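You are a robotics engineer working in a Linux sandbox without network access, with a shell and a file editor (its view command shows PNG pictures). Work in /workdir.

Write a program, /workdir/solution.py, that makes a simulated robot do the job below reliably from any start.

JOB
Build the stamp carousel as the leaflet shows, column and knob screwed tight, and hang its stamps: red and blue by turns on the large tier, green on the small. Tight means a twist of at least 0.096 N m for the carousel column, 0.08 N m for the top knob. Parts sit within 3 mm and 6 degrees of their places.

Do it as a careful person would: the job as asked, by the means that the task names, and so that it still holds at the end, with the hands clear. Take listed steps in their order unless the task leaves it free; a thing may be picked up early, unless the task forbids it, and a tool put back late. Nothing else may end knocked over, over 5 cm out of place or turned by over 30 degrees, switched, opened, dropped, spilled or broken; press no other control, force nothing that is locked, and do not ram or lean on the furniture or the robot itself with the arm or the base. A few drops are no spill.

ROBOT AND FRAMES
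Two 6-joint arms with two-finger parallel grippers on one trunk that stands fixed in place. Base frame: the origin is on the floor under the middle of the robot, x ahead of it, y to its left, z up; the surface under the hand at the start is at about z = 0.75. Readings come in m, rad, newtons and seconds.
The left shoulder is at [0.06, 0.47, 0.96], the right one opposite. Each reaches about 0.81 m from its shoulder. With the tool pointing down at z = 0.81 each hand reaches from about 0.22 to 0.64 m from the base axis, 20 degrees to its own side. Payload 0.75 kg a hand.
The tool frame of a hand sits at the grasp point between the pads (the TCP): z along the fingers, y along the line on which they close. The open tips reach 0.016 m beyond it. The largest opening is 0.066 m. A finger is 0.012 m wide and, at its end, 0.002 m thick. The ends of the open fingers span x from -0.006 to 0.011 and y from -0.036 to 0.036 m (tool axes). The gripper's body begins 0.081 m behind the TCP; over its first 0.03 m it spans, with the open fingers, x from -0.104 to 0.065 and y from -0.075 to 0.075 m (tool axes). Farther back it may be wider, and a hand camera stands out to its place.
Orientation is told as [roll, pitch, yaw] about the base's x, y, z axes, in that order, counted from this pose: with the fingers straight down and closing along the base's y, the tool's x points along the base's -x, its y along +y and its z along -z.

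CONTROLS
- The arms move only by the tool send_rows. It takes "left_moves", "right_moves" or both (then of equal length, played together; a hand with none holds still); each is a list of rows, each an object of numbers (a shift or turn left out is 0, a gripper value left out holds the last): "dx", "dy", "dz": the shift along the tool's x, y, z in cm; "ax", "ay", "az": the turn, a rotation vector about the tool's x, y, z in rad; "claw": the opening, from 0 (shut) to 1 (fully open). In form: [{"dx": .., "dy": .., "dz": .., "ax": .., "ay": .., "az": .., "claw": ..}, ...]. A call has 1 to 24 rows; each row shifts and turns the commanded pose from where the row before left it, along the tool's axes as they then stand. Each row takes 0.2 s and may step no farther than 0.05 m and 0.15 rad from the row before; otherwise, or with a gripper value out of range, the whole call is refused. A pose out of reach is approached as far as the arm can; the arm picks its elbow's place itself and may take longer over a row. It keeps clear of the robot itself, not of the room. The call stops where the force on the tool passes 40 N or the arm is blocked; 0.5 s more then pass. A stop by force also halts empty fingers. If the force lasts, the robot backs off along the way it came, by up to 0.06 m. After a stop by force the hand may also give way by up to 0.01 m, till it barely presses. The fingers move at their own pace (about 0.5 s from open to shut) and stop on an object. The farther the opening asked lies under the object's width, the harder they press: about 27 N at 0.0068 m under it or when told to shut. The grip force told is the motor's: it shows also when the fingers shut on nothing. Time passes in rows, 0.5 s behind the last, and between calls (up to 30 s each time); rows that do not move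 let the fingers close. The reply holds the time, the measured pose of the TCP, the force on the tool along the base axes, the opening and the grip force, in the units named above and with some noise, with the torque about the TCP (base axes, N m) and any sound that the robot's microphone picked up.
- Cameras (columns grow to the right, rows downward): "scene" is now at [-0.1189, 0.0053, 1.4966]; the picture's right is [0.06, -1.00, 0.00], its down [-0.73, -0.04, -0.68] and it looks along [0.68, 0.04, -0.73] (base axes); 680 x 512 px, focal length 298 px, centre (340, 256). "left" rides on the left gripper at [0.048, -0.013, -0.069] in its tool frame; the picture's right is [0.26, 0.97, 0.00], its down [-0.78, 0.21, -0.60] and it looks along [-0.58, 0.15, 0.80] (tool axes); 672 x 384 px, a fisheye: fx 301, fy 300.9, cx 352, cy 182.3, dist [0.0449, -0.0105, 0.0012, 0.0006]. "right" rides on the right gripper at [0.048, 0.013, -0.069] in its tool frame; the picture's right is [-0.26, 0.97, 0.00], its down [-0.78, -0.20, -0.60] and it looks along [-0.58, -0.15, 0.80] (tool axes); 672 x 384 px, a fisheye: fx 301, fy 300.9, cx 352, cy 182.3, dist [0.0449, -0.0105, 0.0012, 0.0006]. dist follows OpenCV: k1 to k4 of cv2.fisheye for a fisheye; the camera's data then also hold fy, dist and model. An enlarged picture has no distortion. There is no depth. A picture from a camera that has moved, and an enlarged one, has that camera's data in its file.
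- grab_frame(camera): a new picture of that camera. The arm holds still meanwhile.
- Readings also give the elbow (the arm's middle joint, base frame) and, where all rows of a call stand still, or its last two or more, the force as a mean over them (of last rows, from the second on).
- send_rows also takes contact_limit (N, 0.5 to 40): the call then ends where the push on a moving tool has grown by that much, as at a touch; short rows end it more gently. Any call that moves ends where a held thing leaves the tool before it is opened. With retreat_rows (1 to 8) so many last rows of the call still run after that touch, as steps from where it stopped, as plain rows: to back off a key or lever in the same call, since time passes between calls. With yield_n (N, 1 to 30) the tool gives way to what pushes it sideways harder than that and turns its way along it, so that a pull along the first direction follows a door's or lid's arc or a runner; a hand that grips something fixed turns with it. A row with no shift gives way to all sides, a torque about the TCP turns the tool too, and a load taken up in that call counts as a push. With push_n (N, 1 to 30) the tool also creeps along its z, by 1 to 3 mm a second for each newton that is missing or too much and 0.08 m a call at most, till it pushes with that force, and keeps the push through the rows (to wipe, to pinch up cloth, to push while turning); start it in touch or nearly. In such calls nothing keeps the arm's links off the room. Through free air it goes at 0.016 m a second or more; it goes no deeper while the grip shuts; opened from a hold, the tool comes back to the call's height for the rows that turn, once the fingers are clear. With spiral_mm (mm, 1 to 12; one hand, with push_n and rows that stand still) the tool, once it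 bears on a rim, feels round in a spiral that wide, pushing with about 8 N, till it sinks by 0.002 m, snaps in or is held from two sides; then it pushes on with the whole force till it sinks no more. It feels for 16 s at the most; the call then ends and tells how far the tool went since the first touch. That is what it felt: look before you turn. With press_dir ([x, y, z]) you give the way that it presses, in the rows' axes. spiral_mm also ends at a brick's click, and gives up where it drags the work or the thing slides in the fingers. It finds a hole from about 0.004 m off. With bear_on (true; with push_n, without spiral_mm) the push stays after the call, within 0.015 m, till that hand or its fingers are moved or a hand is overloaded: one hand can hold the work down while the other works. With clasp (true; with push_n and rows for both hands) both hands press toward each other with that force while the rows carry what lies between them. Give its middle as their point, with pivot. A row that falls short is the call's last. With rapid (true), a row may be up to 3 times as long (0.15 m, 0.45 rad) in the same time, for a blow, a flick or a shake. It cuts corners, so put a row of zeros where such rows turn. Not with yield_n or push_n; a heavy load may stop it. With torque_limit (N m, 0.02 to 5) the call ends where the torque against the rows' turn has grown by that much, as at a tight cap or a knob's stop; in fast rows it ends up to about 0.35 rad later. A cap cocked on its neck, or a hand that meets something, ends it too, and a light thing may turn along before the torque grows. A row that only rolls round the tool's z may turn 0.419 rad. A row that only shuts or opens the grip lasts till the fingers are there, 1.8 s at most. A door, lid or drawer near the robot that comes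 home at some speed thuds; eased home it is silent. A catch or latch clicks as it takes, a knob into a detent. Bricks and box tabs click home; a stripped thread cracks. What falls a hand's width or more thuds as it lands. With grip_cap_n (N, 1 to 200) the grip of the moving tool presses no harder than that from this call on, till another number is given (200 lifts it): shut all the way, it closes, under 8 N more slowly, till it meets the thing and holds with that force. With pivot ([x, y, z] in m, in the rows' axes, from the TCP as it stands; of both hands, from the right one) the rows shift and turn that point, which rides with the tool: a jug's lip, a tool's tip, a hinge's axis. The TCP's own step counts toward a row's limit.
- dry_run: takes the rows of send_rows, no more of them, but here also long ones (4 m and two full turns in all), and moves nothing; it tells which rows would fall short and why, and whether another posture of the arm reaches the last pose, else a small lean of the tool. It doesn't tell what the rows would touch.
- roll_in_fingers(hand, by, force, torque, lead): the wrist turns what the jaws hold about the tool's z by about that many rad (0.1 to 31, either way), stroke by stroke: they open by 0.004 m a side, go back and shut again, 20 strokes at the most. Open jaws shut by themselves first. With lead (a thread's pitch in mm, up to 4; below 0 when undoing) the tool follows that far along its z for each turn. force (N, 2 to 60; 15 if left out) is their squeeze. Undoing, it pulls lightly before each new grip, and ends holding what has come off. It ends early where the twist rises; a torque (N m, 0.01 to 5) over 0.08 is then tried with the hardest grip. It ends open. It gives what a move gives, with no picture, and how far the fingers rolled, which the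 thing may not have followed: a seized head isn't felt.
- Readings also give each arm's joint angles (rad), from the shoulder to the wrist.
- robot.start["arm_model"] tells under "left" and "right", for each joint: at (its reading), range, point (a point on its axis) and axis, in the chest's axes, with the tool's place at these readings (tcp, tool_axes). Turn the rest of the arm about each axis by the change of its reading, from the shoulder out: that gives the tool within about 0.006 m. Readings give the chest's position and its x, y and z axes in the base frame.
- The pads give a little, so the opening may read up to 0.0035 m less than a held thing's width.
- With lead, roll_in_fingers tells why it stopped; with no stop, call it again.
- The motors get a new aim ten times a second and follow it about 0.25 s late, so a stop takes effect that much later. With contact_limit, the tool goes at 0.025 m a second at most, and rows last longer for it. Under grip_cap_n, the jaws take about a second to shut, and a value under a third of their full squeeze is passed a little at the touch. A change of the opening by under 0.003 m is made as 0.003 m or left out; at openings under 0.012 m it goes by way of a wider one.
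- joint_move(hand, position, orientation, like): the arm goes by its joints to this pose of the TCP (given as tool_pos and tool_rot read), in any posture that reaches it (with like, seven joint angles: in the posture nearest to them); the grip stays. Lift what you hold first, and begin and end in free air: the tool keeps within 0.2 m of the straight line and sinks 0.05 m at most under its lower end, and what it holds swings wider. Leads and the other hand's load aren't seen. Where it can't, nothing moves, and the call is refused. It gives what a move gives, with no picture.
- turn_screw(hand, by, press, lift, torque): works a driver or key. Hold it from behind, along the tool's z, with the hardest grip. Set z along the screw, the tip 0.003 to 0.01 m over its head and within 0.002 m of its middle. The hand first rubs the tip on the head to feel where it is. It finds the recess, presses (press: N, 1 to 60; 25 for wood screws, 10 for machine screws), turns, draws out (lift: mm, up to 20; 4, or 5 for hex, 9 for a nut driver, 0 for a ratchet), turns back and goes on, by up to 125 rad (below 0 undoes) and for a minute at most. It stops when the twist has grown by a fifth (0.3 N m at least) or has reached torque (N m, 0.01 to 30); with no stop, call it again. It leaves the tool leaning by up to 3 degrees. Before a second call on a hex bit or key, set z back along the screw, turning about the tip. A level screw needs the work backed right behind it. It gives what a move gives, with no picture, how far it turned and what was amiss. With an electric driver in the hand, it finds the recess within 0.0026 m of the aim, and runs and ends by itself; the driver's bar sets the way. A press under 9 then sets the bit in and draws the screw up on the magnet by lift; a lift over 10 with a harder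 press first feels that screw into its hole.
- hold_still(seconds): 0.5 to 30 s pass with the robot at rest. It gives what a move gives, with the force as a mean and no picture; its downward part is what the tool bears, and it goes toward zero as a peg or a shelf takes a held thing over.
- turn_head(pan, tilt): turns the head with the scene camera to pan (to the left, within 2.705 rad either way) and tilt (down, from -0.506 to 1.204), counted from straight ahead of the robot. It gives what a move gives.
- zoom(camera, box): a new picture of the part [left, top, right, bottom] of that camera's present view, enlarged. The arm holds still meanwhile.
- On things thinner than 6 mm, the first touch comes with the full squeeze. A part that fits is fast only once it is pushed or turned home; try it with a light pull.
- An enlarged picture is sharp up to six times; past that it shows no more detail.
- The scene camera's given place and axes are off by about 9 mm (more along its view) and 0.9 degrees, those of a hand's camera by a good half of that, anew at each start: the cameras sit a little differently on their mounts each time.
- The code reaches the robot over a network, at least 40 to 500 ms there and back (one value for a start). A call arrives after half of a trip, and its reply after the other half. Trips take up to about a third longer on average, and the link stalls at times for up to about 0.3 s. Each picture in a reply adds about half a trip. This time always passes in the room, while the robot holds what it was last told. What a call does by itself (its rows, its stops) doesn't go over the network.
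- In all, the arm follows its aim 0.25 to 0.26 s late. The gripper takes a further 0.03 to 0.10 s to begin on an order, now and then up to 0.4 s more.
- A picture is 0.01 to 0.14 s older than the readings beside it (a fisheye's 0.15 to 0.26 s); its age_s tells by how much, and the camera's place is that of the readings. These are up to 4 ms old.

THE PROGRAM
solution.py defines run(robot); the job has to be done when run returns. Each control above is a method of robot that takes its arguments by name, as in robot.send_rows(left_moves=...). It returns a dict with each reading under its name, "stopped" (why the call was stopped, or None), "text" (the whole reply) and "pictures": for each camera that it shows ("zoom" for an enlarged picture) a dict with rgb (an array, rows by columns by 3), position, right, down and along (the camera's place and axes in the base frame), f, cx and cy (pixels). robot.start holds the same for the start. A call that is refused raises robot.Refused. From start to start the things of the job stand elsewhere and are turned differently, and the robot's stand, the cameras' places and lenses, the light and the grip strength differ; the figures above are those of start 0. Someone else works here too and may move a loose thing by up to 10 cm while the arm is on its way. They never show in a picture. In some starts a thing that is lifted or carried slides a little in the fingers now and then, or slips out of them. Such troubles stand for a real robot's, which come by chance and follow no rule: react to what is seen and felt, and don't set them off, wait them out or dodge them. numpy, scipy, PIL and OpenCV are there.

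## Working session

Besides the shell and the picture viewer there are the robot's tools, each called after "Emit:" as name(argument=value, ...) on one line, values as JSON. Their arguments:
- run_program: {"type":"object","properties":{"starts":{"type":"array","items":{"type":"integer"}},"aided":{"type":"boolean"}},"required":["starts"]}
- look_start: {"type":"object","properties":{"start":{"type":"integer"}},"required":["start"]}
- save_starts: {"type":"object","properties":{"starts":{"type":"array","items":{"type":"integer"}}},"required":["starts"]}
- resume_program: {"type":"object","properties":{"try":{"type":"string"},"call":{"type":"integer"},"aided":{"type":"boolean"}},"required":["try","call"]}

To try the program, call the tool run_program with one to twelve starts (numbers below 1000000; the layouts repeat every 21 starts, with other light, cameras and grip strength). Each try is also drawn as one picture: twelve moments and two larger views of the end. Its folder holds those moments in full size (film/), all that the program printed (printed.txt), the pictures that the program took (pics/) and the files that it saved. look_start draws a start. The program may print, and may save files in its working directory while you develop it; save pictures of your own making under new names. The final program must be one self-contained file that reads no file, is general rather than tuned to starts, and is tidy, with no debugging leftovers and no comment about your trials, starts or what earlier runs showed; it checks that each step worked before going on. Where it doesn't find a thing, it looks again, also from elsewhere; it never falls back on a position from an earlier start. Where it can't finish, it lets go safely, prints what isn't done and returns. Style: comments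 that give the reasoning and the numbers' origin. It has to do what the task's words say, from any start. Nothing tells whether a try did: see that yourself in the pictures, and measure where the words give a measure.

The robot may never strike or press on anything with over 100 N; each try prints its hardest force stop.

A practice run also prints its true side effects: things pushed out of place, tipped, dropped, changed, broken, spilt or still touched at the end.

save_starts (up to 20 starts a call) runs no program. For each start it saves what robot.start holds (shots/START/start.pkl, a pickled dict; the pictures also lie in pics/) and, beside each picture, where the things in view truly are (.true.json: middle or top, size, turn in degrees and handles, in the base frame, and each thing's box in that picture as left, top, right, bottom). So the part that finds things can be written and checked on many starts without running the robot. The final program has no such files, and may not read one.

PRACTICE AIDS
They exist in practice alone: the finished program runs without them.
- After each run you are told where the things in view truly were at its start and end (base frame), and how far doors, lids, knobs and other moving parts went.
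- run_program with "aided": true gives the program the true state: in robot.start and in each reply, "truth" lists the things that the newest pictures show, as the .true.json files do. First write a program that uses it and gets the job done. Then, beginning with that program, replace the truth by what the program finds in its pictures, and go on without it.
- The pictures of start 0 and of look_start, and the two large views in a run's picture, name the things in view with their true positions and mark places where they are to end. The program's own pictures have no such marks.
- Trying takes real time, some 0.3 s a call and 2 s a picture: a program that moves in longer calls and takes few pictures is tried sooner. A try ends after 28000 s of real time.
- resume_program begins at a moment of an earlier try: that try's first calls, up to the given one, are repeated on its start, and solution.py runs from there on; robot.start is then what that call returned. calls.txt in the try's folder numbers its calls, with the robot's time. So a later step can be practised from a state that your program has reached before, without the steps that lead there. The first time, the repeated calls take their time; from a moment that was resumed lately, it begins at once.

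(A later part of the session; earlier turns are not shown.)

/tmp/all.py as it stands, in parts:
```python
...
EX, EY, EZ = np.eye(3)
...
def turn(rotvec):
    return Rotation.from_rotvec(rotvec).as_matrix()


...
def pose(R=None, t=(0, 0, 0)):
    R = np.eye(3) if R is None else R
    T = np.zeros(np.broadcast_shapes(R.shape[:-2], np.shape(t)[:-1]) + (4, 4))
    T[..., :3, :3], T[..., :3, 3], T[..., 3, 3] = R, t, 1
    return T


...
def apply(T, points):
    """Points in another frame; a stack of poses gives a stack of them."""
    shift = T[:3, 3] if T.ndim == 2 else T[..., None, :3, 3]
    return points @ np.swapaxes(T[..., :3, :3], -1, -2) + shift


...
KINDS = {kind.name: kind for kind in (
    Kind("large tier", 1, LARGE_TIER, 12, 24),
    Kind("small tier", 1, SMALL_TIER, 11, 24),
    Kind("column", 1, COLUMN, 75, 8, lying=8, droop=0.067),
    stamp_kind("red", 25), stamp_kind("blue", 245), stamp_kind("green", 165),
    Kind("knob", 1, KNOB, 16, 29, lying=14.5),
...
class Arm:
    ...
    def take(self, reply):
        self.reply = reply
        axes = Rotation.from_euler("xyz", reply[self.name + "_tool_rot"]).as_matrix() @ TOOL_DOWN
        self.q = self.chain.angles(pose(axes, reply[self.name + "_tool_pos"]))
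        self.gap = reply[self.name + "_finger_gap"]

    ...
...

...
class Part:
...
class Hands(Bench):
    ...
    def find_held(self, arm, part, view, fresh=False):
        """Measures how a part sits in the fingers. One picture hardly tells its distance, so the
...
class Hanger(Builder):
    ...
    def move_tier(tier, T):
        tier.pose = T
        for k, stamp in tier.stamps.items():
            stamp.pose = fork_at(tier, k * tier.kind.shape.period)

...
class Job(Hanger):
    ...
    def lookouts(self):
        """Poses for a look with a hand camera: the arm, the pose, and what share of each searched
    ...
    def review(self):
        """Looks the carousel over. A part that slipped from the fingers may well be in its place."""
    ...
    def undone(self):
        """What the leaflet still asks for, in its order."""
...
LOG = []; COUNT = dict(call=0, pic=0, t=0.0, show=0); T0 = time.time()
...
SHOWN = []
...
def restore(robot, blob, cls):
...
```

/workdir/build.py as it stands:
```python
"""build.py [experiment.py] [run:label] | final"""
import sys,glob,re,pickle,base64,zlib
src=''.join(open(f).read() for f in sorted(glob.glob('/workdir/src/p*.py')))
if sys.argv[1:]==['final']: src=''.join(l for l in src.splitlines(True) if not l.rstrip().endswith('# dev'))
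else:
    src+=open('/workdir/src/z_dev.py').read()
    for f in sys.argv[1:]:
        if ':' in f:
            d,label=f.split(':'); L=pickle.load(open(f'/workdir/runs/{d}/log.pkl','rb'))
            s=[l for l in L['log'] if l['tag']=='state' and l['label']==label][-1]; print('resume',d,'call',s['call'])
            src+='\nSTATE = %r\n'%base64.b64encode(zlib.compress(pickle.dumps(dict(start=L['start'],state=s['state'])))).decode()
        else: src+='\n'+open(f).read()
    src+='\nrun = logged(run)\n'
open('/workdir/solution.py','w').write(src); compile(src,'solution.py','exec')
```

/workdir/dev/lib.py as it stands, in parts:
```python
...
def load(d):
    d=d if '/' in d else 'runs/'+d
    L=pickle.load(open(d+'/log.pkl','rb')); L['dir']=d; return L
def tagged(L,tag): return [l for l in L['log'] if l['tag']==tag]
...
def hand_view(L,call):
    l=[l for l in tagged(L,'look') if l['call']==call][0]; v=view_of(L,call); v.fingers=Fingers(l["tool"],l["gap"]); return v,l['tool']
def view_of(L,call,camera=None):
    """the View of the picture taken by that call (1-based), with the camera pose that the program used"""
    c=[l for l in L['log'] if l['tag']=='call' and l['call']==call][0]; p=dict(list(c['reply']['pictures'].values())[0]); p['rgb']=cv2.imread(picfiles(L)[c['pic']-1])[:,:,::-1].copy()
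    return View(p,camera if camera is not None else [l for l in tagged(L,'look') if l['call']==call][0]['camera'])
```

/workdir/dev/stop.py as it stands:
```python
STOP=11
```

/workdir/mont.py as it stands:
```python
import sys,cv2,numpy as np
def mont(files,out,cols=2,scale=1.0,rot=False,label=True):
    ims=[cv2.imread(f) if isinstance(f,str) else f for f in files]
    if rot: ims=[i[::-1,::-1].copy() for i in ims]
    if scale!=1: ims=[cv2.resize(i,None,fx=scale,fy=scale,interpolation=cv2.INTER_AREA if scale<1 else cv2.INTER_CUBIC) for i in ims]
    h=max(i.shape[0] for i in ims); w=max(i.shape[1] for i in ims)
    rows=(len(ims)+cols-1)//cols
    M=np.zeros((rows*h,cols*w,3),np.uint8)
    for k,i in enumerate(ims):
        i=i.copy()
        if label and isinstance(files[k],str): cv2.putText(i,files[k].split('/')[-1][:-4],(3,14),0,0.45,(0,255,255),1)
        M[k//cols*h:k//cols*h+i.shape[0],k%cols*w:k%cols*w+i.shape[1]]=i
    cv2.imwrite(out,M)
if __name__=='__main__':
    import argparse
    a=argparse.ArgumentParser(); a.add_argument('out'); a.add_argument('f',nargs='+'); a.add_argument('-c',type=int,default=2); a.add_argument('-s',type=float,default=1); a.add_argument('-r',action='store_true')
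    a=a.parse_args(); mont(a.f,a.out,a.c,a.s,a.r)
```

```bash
        if not steps and abs(self.green_offset()) > LAST_TURN:
            steps.append("turn the greens in line with the reds")
        return steps

    def step(self):
        if len(self.stack) < len(STACK) or self.stack[-1].slack:
            return self.build()
        for kind in (RED, BLUE, GREEN):
            if sum(part.kind is kind for part in self.fitted) < kind.count:
                return self.hang(kind)
        self.turn_tier(self.tier_for(GREEN), self.green_offset())

    def work(self):
        """Goes through the leaflet. After a mishap, and once more at the end, it takes stock."""
        mishaps, fewest, in_doubt = 0, np.inf, True
        in_doubt = not STATE  # dev
        while mishaps < MISHAPS:
            try:
                if in_doubt:
                    self.start_afresh()
                    checkpoint(self, f"stock{COUNT['call']}")  # dev
                    if not self.undone():
                        return
                self.step()
                checkpoint(self, f"step{len(self.fitted)}" + "s" * (bool(self.stack) and self.stack[-1].slack))  # dev
                if len(self.fitted) >= STOP: return  # dev
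                in_doubt = not self.undone()
                if len(self.undone()) < fewest:
                    mishaps, fewest, self.tried = 0, len(self.undone()), []
                mishaps += len(self.undone()) <= 1 and not in_doubt
            except Exception as why:            # whatever it was, the hands have to be got clear
                note("say", text="TROUBLE " + repr(why) + str([x.split(', in ')[1] for x in traceback.format_exc().split('\n') if ', in ' in x][1:]))  # dev
                if not isinstance(why, Trouble): note("crash", text=traceback.format_exc())  # dev
                print(f"Mishap: {why}.")
                mishaps, in_doubt = mishaps + 1, True
        with suppress(Exception):
            self.clear_hands()


def credit(part):
    """How far a doubtful find is believed: straight edges often pass for a lying rod or tube."""
    return part.score - 0.1 * (not part.upright)


def run(robot):
    job = Job(robot)
    job.work()
    undone = job.undone()
    print("Not done: " + "; ".join(undone) + "." if undone else "The carousel is built and hung.")
E
cat > /tmp/e.py <<'E'
exec(open('/workdir/dev/ed.py').read())
sub('p0_head.py','from functools','from contextlib import suppress\nfrom functools')
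sub('p6_arm.py','''        self.aim = self.q                       # the angles that the rows so far add up to
''','''        self.aim = self.q                       # the angles that the rows so far add up to
        self.calibrated = False
''')
sub('p6_arm.py','''    def levers(self, q):''','''    def body(self):
        """Forearm and hand as a few cylinders, for what they hide from the scene camera."""
        elbow, wrist, _ = self.model.joints(self.q)
        hand = Rods(np.array([(0, 0, 16, 0, 0, -20, 20), (0, 0, -20, 0, 0, -170, 42),
                              (0, -76, -98, 0, 76, -98, 30), (-112, 0, -125, -30, 0, -125, 36),
                              (30, 0, -90, 68, 0, -90, 38)]) * MM)
        return Rods.join([hand.at(self.tool), Rods([*elbow, *wrist, 0.04])])

    def levers(self, q):''')
between('p6_arm.py','    def look(self, points=None):','        picture, = reply','''    def look(self):
        reply = self.robot.grab_frame(camera=self.name)
''')
between('p6_arm.py','\n\ndef zoom_box(',None,'')
between('p7_bench.py','            whole = View(self.lens, self.base @ told_camera(self.lens))','        picture, = reply','''            whole = View(self.lens, self.base @ told_camera(self.lens))
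            pixels = whole.pixels(points)
            half = np.clip(np.ptp(pixels, axis=0) / 2, 40, whole.size / 2)
            middle = np.clip((pixels.min(0) + pixels.max(0)) / 2, half, whole.size - half)
            reply = self.robot.zoom(camera="scene", box=np.r_[middle - half, middle + half].tolist())
''')
sub('p7_bench.py','''            if agreeing >= 9:
                return self.park(arm)''','''            if agreeing >= 9:
                arm.calibrated = True
                return''')
sub('p9c_job.py','''class Job(Hanger):
''','''def credit(part):
    """How far a doubtful find is believed: straight edges often pass for a lying rod or tube."""
    return part.score - 0.1 * (not part.upright)


class Job(Hanger):
    def __init__(self, robot):
        super().__init__(robot)
        self.mirages = []                       # doubtful finds that have had their try

''')
between('p9c_job.py','''def credit(part):
    """How far a doubtful find is believed: straight edges often pass for a lying rod or tube."""
    return part.score - 0.1 * (not part.upright)


def run''','def run(','')
sub('p9c_job.py','''            for arm in self.arms:
                if not arm.calibrated:''','''            for arm in self.arms[::-1]:
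                if not arm.calibrated:''')
between('z_dev.py','def checkpoint(','def peek(','''def checkpoint(b, label):
    pack = lambda p: dict(name=p.kind.name, pose=p.pose, score=p.score, slack=p.slack, stamps={k: pack(s) for k, s in p.stamps.items()})
    note('state', label=label, state=dict(base=b.base, stand=b.stand, loose=[pack(p) for p in b.loose], stack=[pack(p) for p in b.stack], busy=b.busy and b.busy.name,
         arms=[dict(aim=a.aim, errors=a.model.errors, sightings=a.model.sightings, tips=a.model.tips_seen, reply={k: v for k, v in a.reply.items() if k != 'pictures'}) for a in b.arms]))
def restore(robot, blob, cls):
    import base64, zlib
    d = pickle.loads(zlib.decompress(base64.b64decode(blob))) if isinstance(blob, str) else blob
    start, s = d['start'], d['state']
    for c, p in start['pictures'].items(): p['rgb'] = np.zeros((512, 680, 3) if c == 'scene' else (384, 672, 3), np.uint8)
    robot.start = start
    b = cls(robot); b.base, b.stand = s['base'], s['stand']
    def unpack(x):
        p = Part(KINDS[x['name']], x['pose'], x['score']); p.slack = x['slack']; p.stamps = {k: unpack(y) for k, y in x['stamps'].items()}; return p
    if 'fitted' in s:
        old = lambda ps, x, slack: dict(name=x[0], pose=x[1], score=x[2], slack=slack and x[0] in ('column', 'knob'), stamps={k: old(ps, ps[i], False) for k, i in x[4].items()})
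        s['loose'], s['stack'] = [old(s['loose'], x, True) for x in s['loose']], [old(s['fitted'], x, False) for x in s['fitted'][:7]]
    b.loose, b.stack = [unpack(x) for x in s['loose']], [unpack(x) for x in s['stack']]
    for a, x in zip(b.arms, s['arms']):
        a.aim, a.model.errors, a.model.sightings, a.model.tips_seen, a.model.base = x['aim'], x['errors'], x['sightings'], x['tips'], b.base
        a.take(x['reply']); a.calibrated = True
        if len(a.model.errors) < 23: a.model.errors = np.r_[a.model.errors, 0, 0, 0]; a.model.fit()
        if a.name == s['busy']: b.busy = a
    return b
STATE, STOP = None, 99
''')
sub('p9c_job.py','''    job = Job(robot)
''','''    job = Job(robot)
    if STATE: job = restore(robot, STATE, Job)  # dev
''')
sub('z_dev.py','def peek(','''def where(arm, part, tag):
    P = arm.tool @ part.hold; r = arm.reply
    note('where', what=tag, p=P[:3, 3] * 1000, axis=P[:3, 2], f=r[arm.name + '_force'], tq=r[arm.name + '_ft_torque'], gap=arm.gap, q=arm.q, text=r['text'], stopped=r['stopped'])
def peek(''')
E
python3 /tmp/e.py && cat > dev/plan_all.py <<'E'
"""whole job on the stand-in for stored layouts"""
exec(open('/workdir/dev/lib.py').read()); exec(open('/workdir/dev/fake.py').read())
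blind(); SAG*=0; FRICTION*=0
_sw=Builder.sweep
def sweep(s,arm,*a):
    _sw(s,arm,*a); shut=arm.gap<.03
    if shut and len(s.stack)==7: s.turned=getattr(s,'turned',0)+a[2]-a[1]; return .2*(s.turned>36)
    return .2*shut
Builder.sweep=sweep
Builder.check_seat=Builder.sight_stand=Hanger.sight_tiers=Hanger.portrait=lambda *a,**k:None
Hanger.sight_tier=lambda s,t,v,d:np.zeros(3)
Hands.clasp=lambda s,arm,part,w:arm.grip(0)
_miss=Arm.miss
Arm.miss=lambda arm,T:_miss(arm,T)*[1,1,0]
locate=lambda shape,T,*a,**k:Fit(T,1,1,None)
def layout(n):
    d=pickle.load(open(f'dev/lay{n}.pkl','rb')); F=Fake(pickle.load(open(f'shots/{n}/start.pkl','rb'))); b=Job(F); b.base=d['base']
    for a in b.arms: a.model.base=b.base; a.anchor(b.parking(a))
    for k,T,s in d['parts']:
        if k=='column': T=pose(t=(.111,.313,0))
        if k=='sleeve' and n in(12,14): T=pose(t=(.135,.38,-.012))
        if k=='sleeve' and n==3: T=shifted(T,[0,.002,0])
        b.loose.append(Part(KINDS[k],T,s))
    def width(name):
        a=[a for a in b.arms if a.name==name][0]; p=apply(a.chain.tool(a.q),PAD); p=apply(b.base,p)
        return min([(q.solid.distance(p),q.kind.width) for q in b.loose+b.fitted if q.solid.distance(p)<.003],default=(0,0))[1]
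    F.width=width; return F,b
def play(F,b,n=''):
    out=[]; t0=time.time()
    try:
        while b.undone():
            LOG.clear(); t=F.t; b.step(); b.tried=[]
            s=''
            for l in LOG:
                if l['tag']=='plan': s+=f" {l['name'][:3]}:"+(f"{l['arm'][0]}{np.degrees(np.arctan2(-l['hold'][0,2],-l['hold'][2,2])):.0f}({l['cost']:.1f})" if l['arm'] else 'NONE')
                if l['tag']=='say' and l['text'].startswith('pushed'): s+=' p'+l['text'].split('with ')[1][0]
                if l['tag']=='say' and l['text'].startswith(('reloc','turning')): s+=' ['+l['text']+']'
            out.append(s+f' {F.t-t:.0f}s')
    except Trouble as e: out.append(f' TROUBLE {e} '+str([x.split(', in ')[1] for x in traceback.format_exc().split('\n') if ', in ' in x][1:]))
    print(n,f'{F.t:.0f}s {F.calls} calls cpu {time.time()-t0:.0f}:',','.join(out),flush=True)
if __name__=='__main__':
  for n in map(int,sys.argv[1:]): play(*layout(n),n)
E
sed -i 's/Arm.look=lambda arm,points=None:/Arm.look=lambda arm:/' dev/fake.py
(timeout 560 python3 dev/plan_all.py 9 2 > /tmp/pa1.txt 2>&1 &) ; timeout 560 python3 dev/plan_all.py 0 5 > /tmp/pa2.txt 2>&1; sleep 20; cat /tmp/pa1.txt /tmp/pa2.txt
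```

```text
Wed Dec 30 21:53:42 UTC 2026
1
9 1389s 484 calls cpu 68:  [relocating knob to [ 85. 210.  11.] with left lean 0.63 cost 4.1 later 2.1] col:l-0(1.8) 53s, [turning column with left lean -0.00 angle 3.14 cost 1.36] 192s, bus:l20(2.3) 33s, lar:l30(1.9) 34s, sle:l10(1.2) 35s, sma:l10(1.0) 31s, bus:l-0(1.3) 31s, kno:l-0(2.1) 29s, [turning knob with left lean 0.52 angle 2.62 cost 1.51] 293s, red:r20(1.2) 33s, red:r20(1.2) pr 57s, red:l30(1.4) pr 69s, red:r50(1.5) pl 91s, blu:r20(1.2) 22s, blu:r30(1.3) pr 57s, blu:r20(1.3) pl 80s, blu:r20(1.3) pl 80s, gre:r20(1.1) 21s, gre:r20(1.1) 22s, gre:r30(1.2) pr 54s, gre:r30(1.2) pr 49s, pr 16s
2 1447s 485 calls cpu 102:  [relocating knob to [ 85. 210.  11.] with left lean -0.17 cost 1.6 later 1.7] col:l-0(1.6) 56s, [turning column with left lean -0.00 angle 3.14 cost 1.23] 197s, bus:l20(2.4) 34s, lar:l30(1.9) 43s, sle:l-0(1.1) 37s, sma:l-0(0.9) 31s, bus:l-90(6.4) 34s, kno:l-0(1.7) 34s, [turning knob with left lean -0.00 angle 3.14 cost 1.23] 285s, red:l20(1.3) 24s, red:l20(1.3) pl 60s, red:l30(1.3) pl 66s, red:r36(1.4) pl 87s, blu:r36(1.4) 22s, blu:r36(1.4) pl 79s, blu:l30(1.4) pl 72s, blu:r36(1.4) pl pl 107s, gre:l20(1.1) 37s, gre:l20(1.1) pl 43s, gre:l20(1.2) pl 47s, gre:r42(1.5) 33s, pr 13s
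0 1487s 496 calls cpu 79:  [relocating knob to [-95. 130.  11.] with left lean 0.35 cost 1.9 later 1.8] col:l-0(1.7) 56s, [turning column with left lean -0.00 angle 3.14 cost 1.24] 197s, bus:l20(2.3) 38s, lar:l30(1.9) 34s, sle:l10(1.1) 37s, sma:l-0(0.9) 31s, bus:l10(1.4) 33s, kno:l-10(1.7) 28s, [turning knob with left lean -0.00 angle 3.14 cost 1.24] 285s, red:r30(1.2) 35s, red:r30(1.2) pl 79s, red:r30(1.2) pl 80s, red:r30(1.3) pl 81s, blu:r30(1.2) pr 37s, blu:r30(1.2) pl 81s, blu:r30(1.2) pl 81s, blu:r30(1.2) pl 81s, gre:l20(1.1) 37s, gre:l30(1.1) 25s, gre:r36(1.2) 33s, gre:r50(1.5) pl 77s, pr 15s
5 1304s 434 calls cpu 90:  [relocating knob to [  45. -310.   11.] with right lean -0.35 cost 1.8 later 3.0] col:l20(2.6) 67s, [turning column with left lean 0.52 angle 2.36 cost 1.75] 181s, bus:l20(2.2) 37s, lar:l30(1.8) 38s, sle:l20(1.5) 33s, sma:l20(1.3) 31s, bus:l20(1.6) 33s, kno:r20(3.0) 38s, [turning knob with right lean 0.73 angle 2.36 cost 1.73] 274s, red:r30(1.3) 23s, red:r30(1.4) pr 61s, red:r20(1.3) pr 66s, red:r20(1.4) pr 64s, blu:r20(1.2) 24s, blu:r20(1.2) 25s, blu:r20(1.3) pr 75s, blu:r30(1.4) pr 69s, gre:r20(1.1) 22s, gre:r20(1.1) 25s, gre:r20(1.1) pr 52s, gre:r20(1.2) pr 48s, pr 15s
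```

```bash
cd /workdir
sed -i 's/v.screens=\[Fingers(l\[.tool.\],l\[.gap.\])\]/v.fingers=Fingers(l["tool"],l["gap"])/' dev/lib.py
sed -i "s/+'\\\\nSTATE = None\\\\n'//" build.py; grep -n "z_dev" build.py
cat > /tmp/t6.py <<'E'
exec(open('/workdir/dev/lib.py').read())
class R: pass
L=load('016_start1'); L2=load('017_start1')
def state(L,label): return restore(R(),dict(start=L['start'],state=[s for s in tagged(L,'state') if s['label']==label][0]['state']),Job)
# held parts
for run in ('016_start1','016_start5','016_start7','017_start1'):
    LL=load(run); b=state(L,'step1'); b.loose=[]; b.stack=[]
    part=None
    for l in LL['log']:
        if l['tag']=='gripped': part=Part(KINDS[l['name']],None); part.grasp=part.hold=l['hold']; fresh=True
        if l['tag']=='held':
            v,tool=hand_view(LL,l['call'])
            class A: pass
            a=A(); a.tool=tool; a.gap=.02; LOG.clear(); t=time.time()
            try: b.find_held(a,part,v,fresh)
            except Trouble as e: print(e)
            h=LOG[-1]; g=part.kind.grip*EZ
            print(run,l['call'],h['name'],f"{h['score']:.2f} free {h['other']:.2f}",apply(h['now'],g)*1e3,'old',apply(l['now'],g)*1e3,f"{l['score']:.2f} {time.time()-t:.1f}s"); fresh=False
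b=state(L2,'step10'); LOG.clear()
b.move_tier(b.stack[2],b.stack[2].pose@pose(turn(-1.57*EZ)))
v=view_of(L2,303); a=b.arms[1]; a.take([c for c in tagged(L2,'call') if c['call']==302][0]['reply'])
b.portrait=lambda:v; v.fingers=a.body()
del b.stack[2].stamps[6]
t=time.time(); b.review(); print(time.time()-t,b.stack[2].stamps.keys(),b.undone())
for l in LOG:
    if l['tag']=='fit': print(l['what'],f"{l['score']:.2f} {l['seen']:.2f}")
t=time.time(); b.unseen=.065; lo=b.lookouts(); print(len(lo),time.time()-t,'covered',(np.max([s for _,_,s in lo],0)>.7).mean(), np.mean([(s>0).sum() for _,_,s in lo]))
mont([cv2.imdecode(s,1) for s in SHOWN[-8:]],'/tmp/a.png',4,1)
E
python3 /tmp/t6.py
```

```text
6:    src+=open('/workdir/src/z_dev.py').read()
016_start1 56 column 0.87 free 0.87 [ 1.74  0.04 10.82] old [ 1.76  0.04 10.71] 0.87 1.3s
016_start1 58 column 0.80 free 0.80 [ 1.76 -0.03 10.17] old [ 1.77 -0.04 10.46] 0.80 1.2s
016_start1 60 column 0.80 free 0.80 [ 1.74 -0.01 10.45] old [ 1.75 -0.03 10.62] 0.80 1.2s
016_start1 179 bush 0.77 free 0.81 [ 4.43  0.01 12.24] old [ 4.52 -0.01 12.01] 0.80 0.1s
016_start1 181 bush 0.80 free 0.82 [ 4.59  0.26 12.64] old [ 4.98  0.04 12.12] 0.83 0.1s
016_start1 183 bush 0.85 free 0.88 [ 4.54  0.09 12.83] old [ 4.26  0.14 13.39] 0.87 0.1s
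016_start1 209 knob 0.72 free 0.71 [ 1.54 -0.6  10.39] old [ 1.57 -0.61 10.37] 0.72 0.1s
016_start1 213 knob 0.68 free 0.70 [ 1.76 -0.68  9.8 ] old [ 1.58 -0.68 10.22] 0.70 0.1s
016_start1 226 large tier 0.63 free 0.64 [ 2.84 -0.06 10.45] old [ 2.39  0.04 11.26] 0.62 0.5s
016_start1 228 large tier 0.65 free 0.64 [ 2.94  0.07 10.42] old [ 2.52  0.23 11.05] 0.63 0.4s
016_start1 230 large tier 0.64 free 0.64 [ 2.93  0.05 10.41] old [ 2.68  0.17 10.96] 0.63 0.4s
016_start1 260 sleeve 0.70 free 0.76 [-0.87 -0.05  9.89] old [-2.76  0.24 12.19] 0.77 0.2s
016_start1 262 sleeve 0.73 free 0.75 [-0.84  0.07 10.13] old [-1.61  0.26 11.09] 0.74 0.2s
016_start1 264 sleeve 0.75 free 0.75 [-0.83  0.1  10.12] old [-1.48  0.19 11.02] 0.73 0.2s
016_start1 283 small tier 0.74 free 0.75 [ 0.1  -0.08 11.07] old [ 0.16 -0.1  10.96] 0.74 0.3s
016_start1 285 small tier 0.71 free 0.70 [ 0.11 -0.19 10.88] old [ 0.18 -0.19 10.8 ] 0.69 0.3s
016_start1 287 small tier 0.69 free 0.68 [ 0.14 -0.12 11.02] old [ 0.23 -0.18 10.79] 0.69 0.3s
016_start1 313 bush 0.72 free 0.73 [ 3.19  0.08 11.91] old [ 3.07  0.13 12.17] 0.71 0.1s
016_start1 315 bush 0.79 free 0.81 [ 3.16  0.02 11.83] old [ 2.95  0.09 12.29] 0.79 0.1s
016_start1 317 bush 0.78 free 0.79 [ 3.19  0.03 11.86] old [ 2.99  0.07 12.32] 0.76 0.1s
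016_start1 342 knob 0.87 free 0.87 [-0.4 -0.6 11.2] old [-0.09 -0.53 10.64] 0.87 0.1s
016_start1 344 knob 0.84 free 0.87 [-0.39 -0.65 10.99] old [ 0.04 -0.65 10.16] 0.88 0.1s
016_start1 346 knob 0.84 free 0.87 [-0.38 -0.67 10.99] old [ 0.07 -0.64 10.1 ] 0.88 0.1sTraceback (most recent call last):
  File "/tmp/t6.py", line 7, in <module>
    LL=load(run); b=state(L,'step1'); b.loose=[]; b.stack=[]
                    ~~~~~^^^^^^^^^^^
  File "/tmp/t6.py", line 4, in state
    def state(L,label): return restore(R(),dict(start=L['start'],state=[s for s in tagged(L,'state') if s['label']==label][0]['state']),Job)
                               ~~~~~~~^^^^^^^^^^^^^^^^^^^^^^^^^^^^^^^^^^^^^^^^^^^^^^^^^^^^^^^^^^^^^^^^^^^^^^^^^^^^^^^^^^^^^^^^^^^^^^^^^^^^^^
  File "/tmp/all.py", line 2375, in restore
    s['loose'], s['stack'] = [old(s['loose'], x, True) for x in s['loose']], [old(s['fitted'], x, False) for x in s['fitted'][:7]]
                              ~~~^^^^^^^^^^^^^^^^^^^^^
  File "/tmp/all.py", line 2374, in <lambda>
    old = lambda ps, x, slack: dict(name=x[0], pose=x[1], score=x[2], slack=slack and x[0] in ('column', 'knob'), stamps={k: old(ps, ps[i], False) for k, i in x[4].items()})
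                                         ~^^^
KeyError: 0
```

View /tmp/a.png

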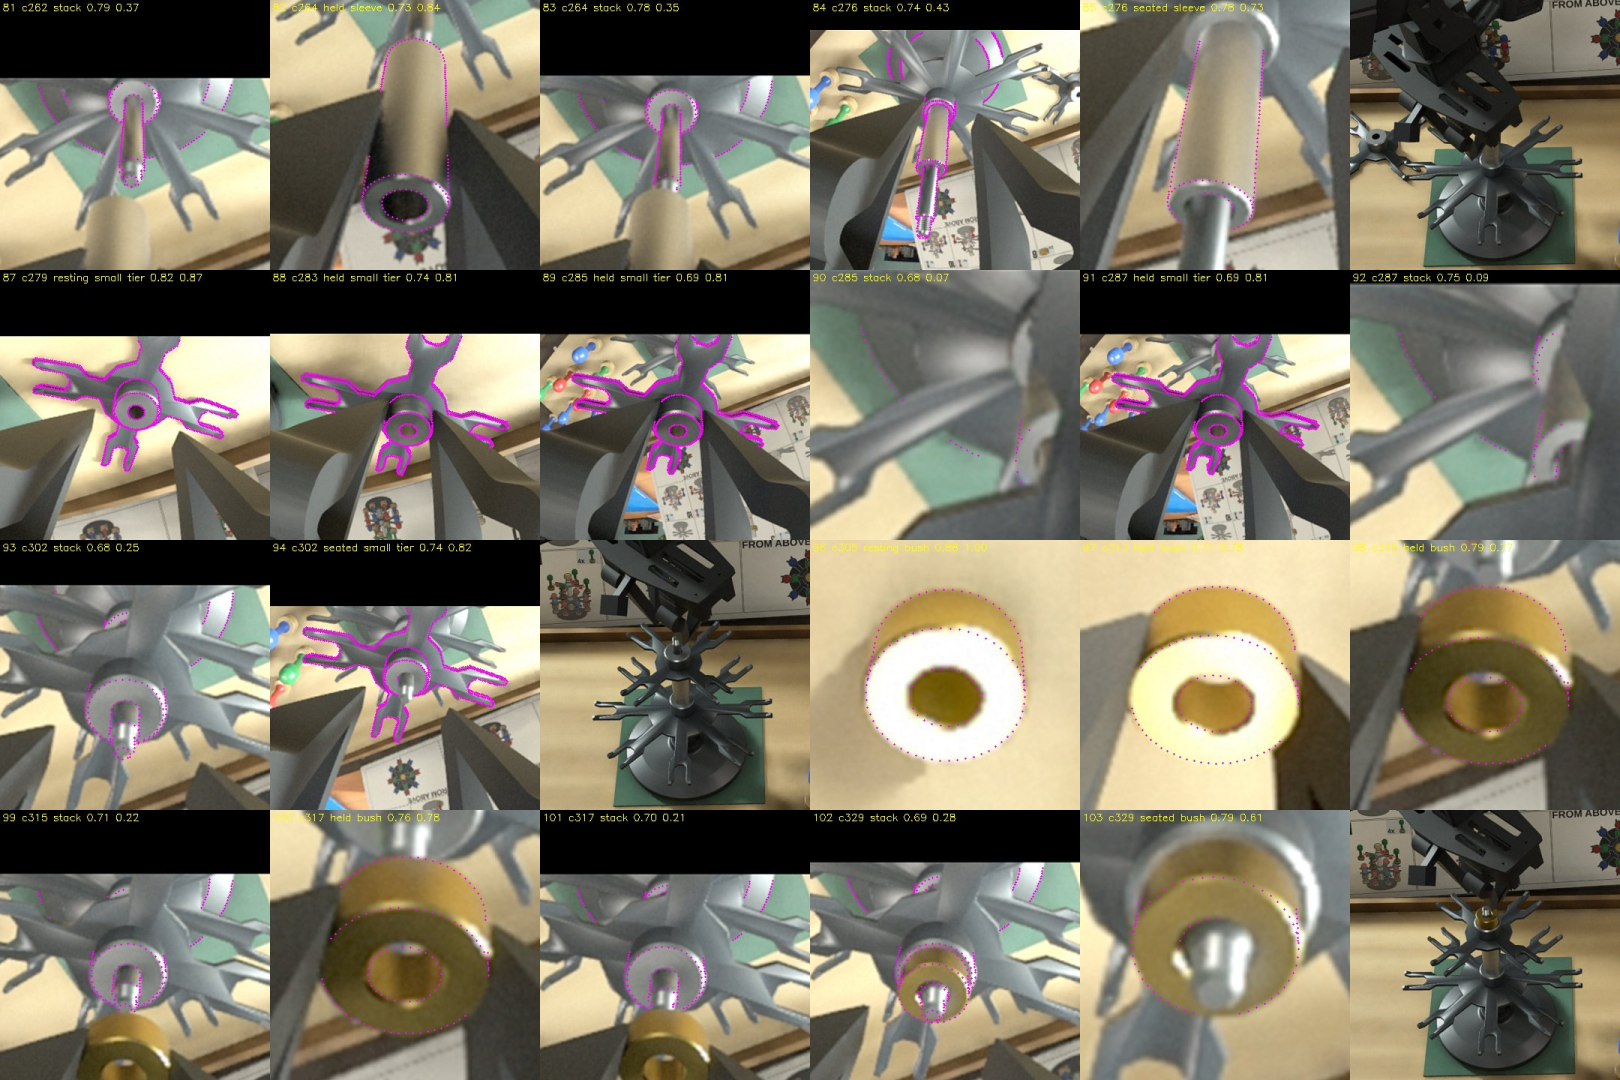

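```bash
cd /workdir && ls && wc -l src/* && cat build.py && cat dev/stop.py
```

```text
build.py
dev
mont.py
pics
runs
shots
show_truth.py
solution.py
src
start0
     9 src/p0_head.py
   187 src/p1_geometry.py
   186 src/p2_shapes.py
   132 src/p3_kinematics.py
   228 src/p4_vision.py
    98 src/p5_parts.py
   181 src/p6_arm.py
   280 src/p7_bench.py
   284 src/p8_handling.py
   302 src/p9_job.py
   206 src/p9b_stamps.py
   231 src/p9c_job.py
    66 src/z_dev.py
  2390 total
"""build.py [experiment.py] [run:label] | final"""
import sys,glob,re,pickle,base64,zlib
src=''.join(open(f).read() for f in sorted(glob.glob('/workdir/src/p*.py')))
if sys.argv[1:]==['final']: src=''.join(l for l in src.splitlines(True) if not l.rstrip().endswith('# dev'))
else:
    src+=open('/workdir/src/z_dev.py').read()
    for f in sys.argv[1:]:
        if ':' in f:
            d,label=f.split(':'); L=pickle.load(open(f'/workdir/runs/{d}/log.pkl','rb'))
            s=[l for l in L['log'] if l['tag']=='state' and l['label']==label][-1]; print('resume',d,'call',s['call'])
            src+='\nSTATE = %r\n'%base64.b64encode(zlib.compress(pickle.dumps(dict(start=L['start'],state=s['state'])))).decode()
        else: src+='\n'+open(f).read()
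    src+='\nrun = logged(run)\n'
open('/workdir/solution.py','w').write(src); compile(src,'solution.py','exec')
STOP=11
```

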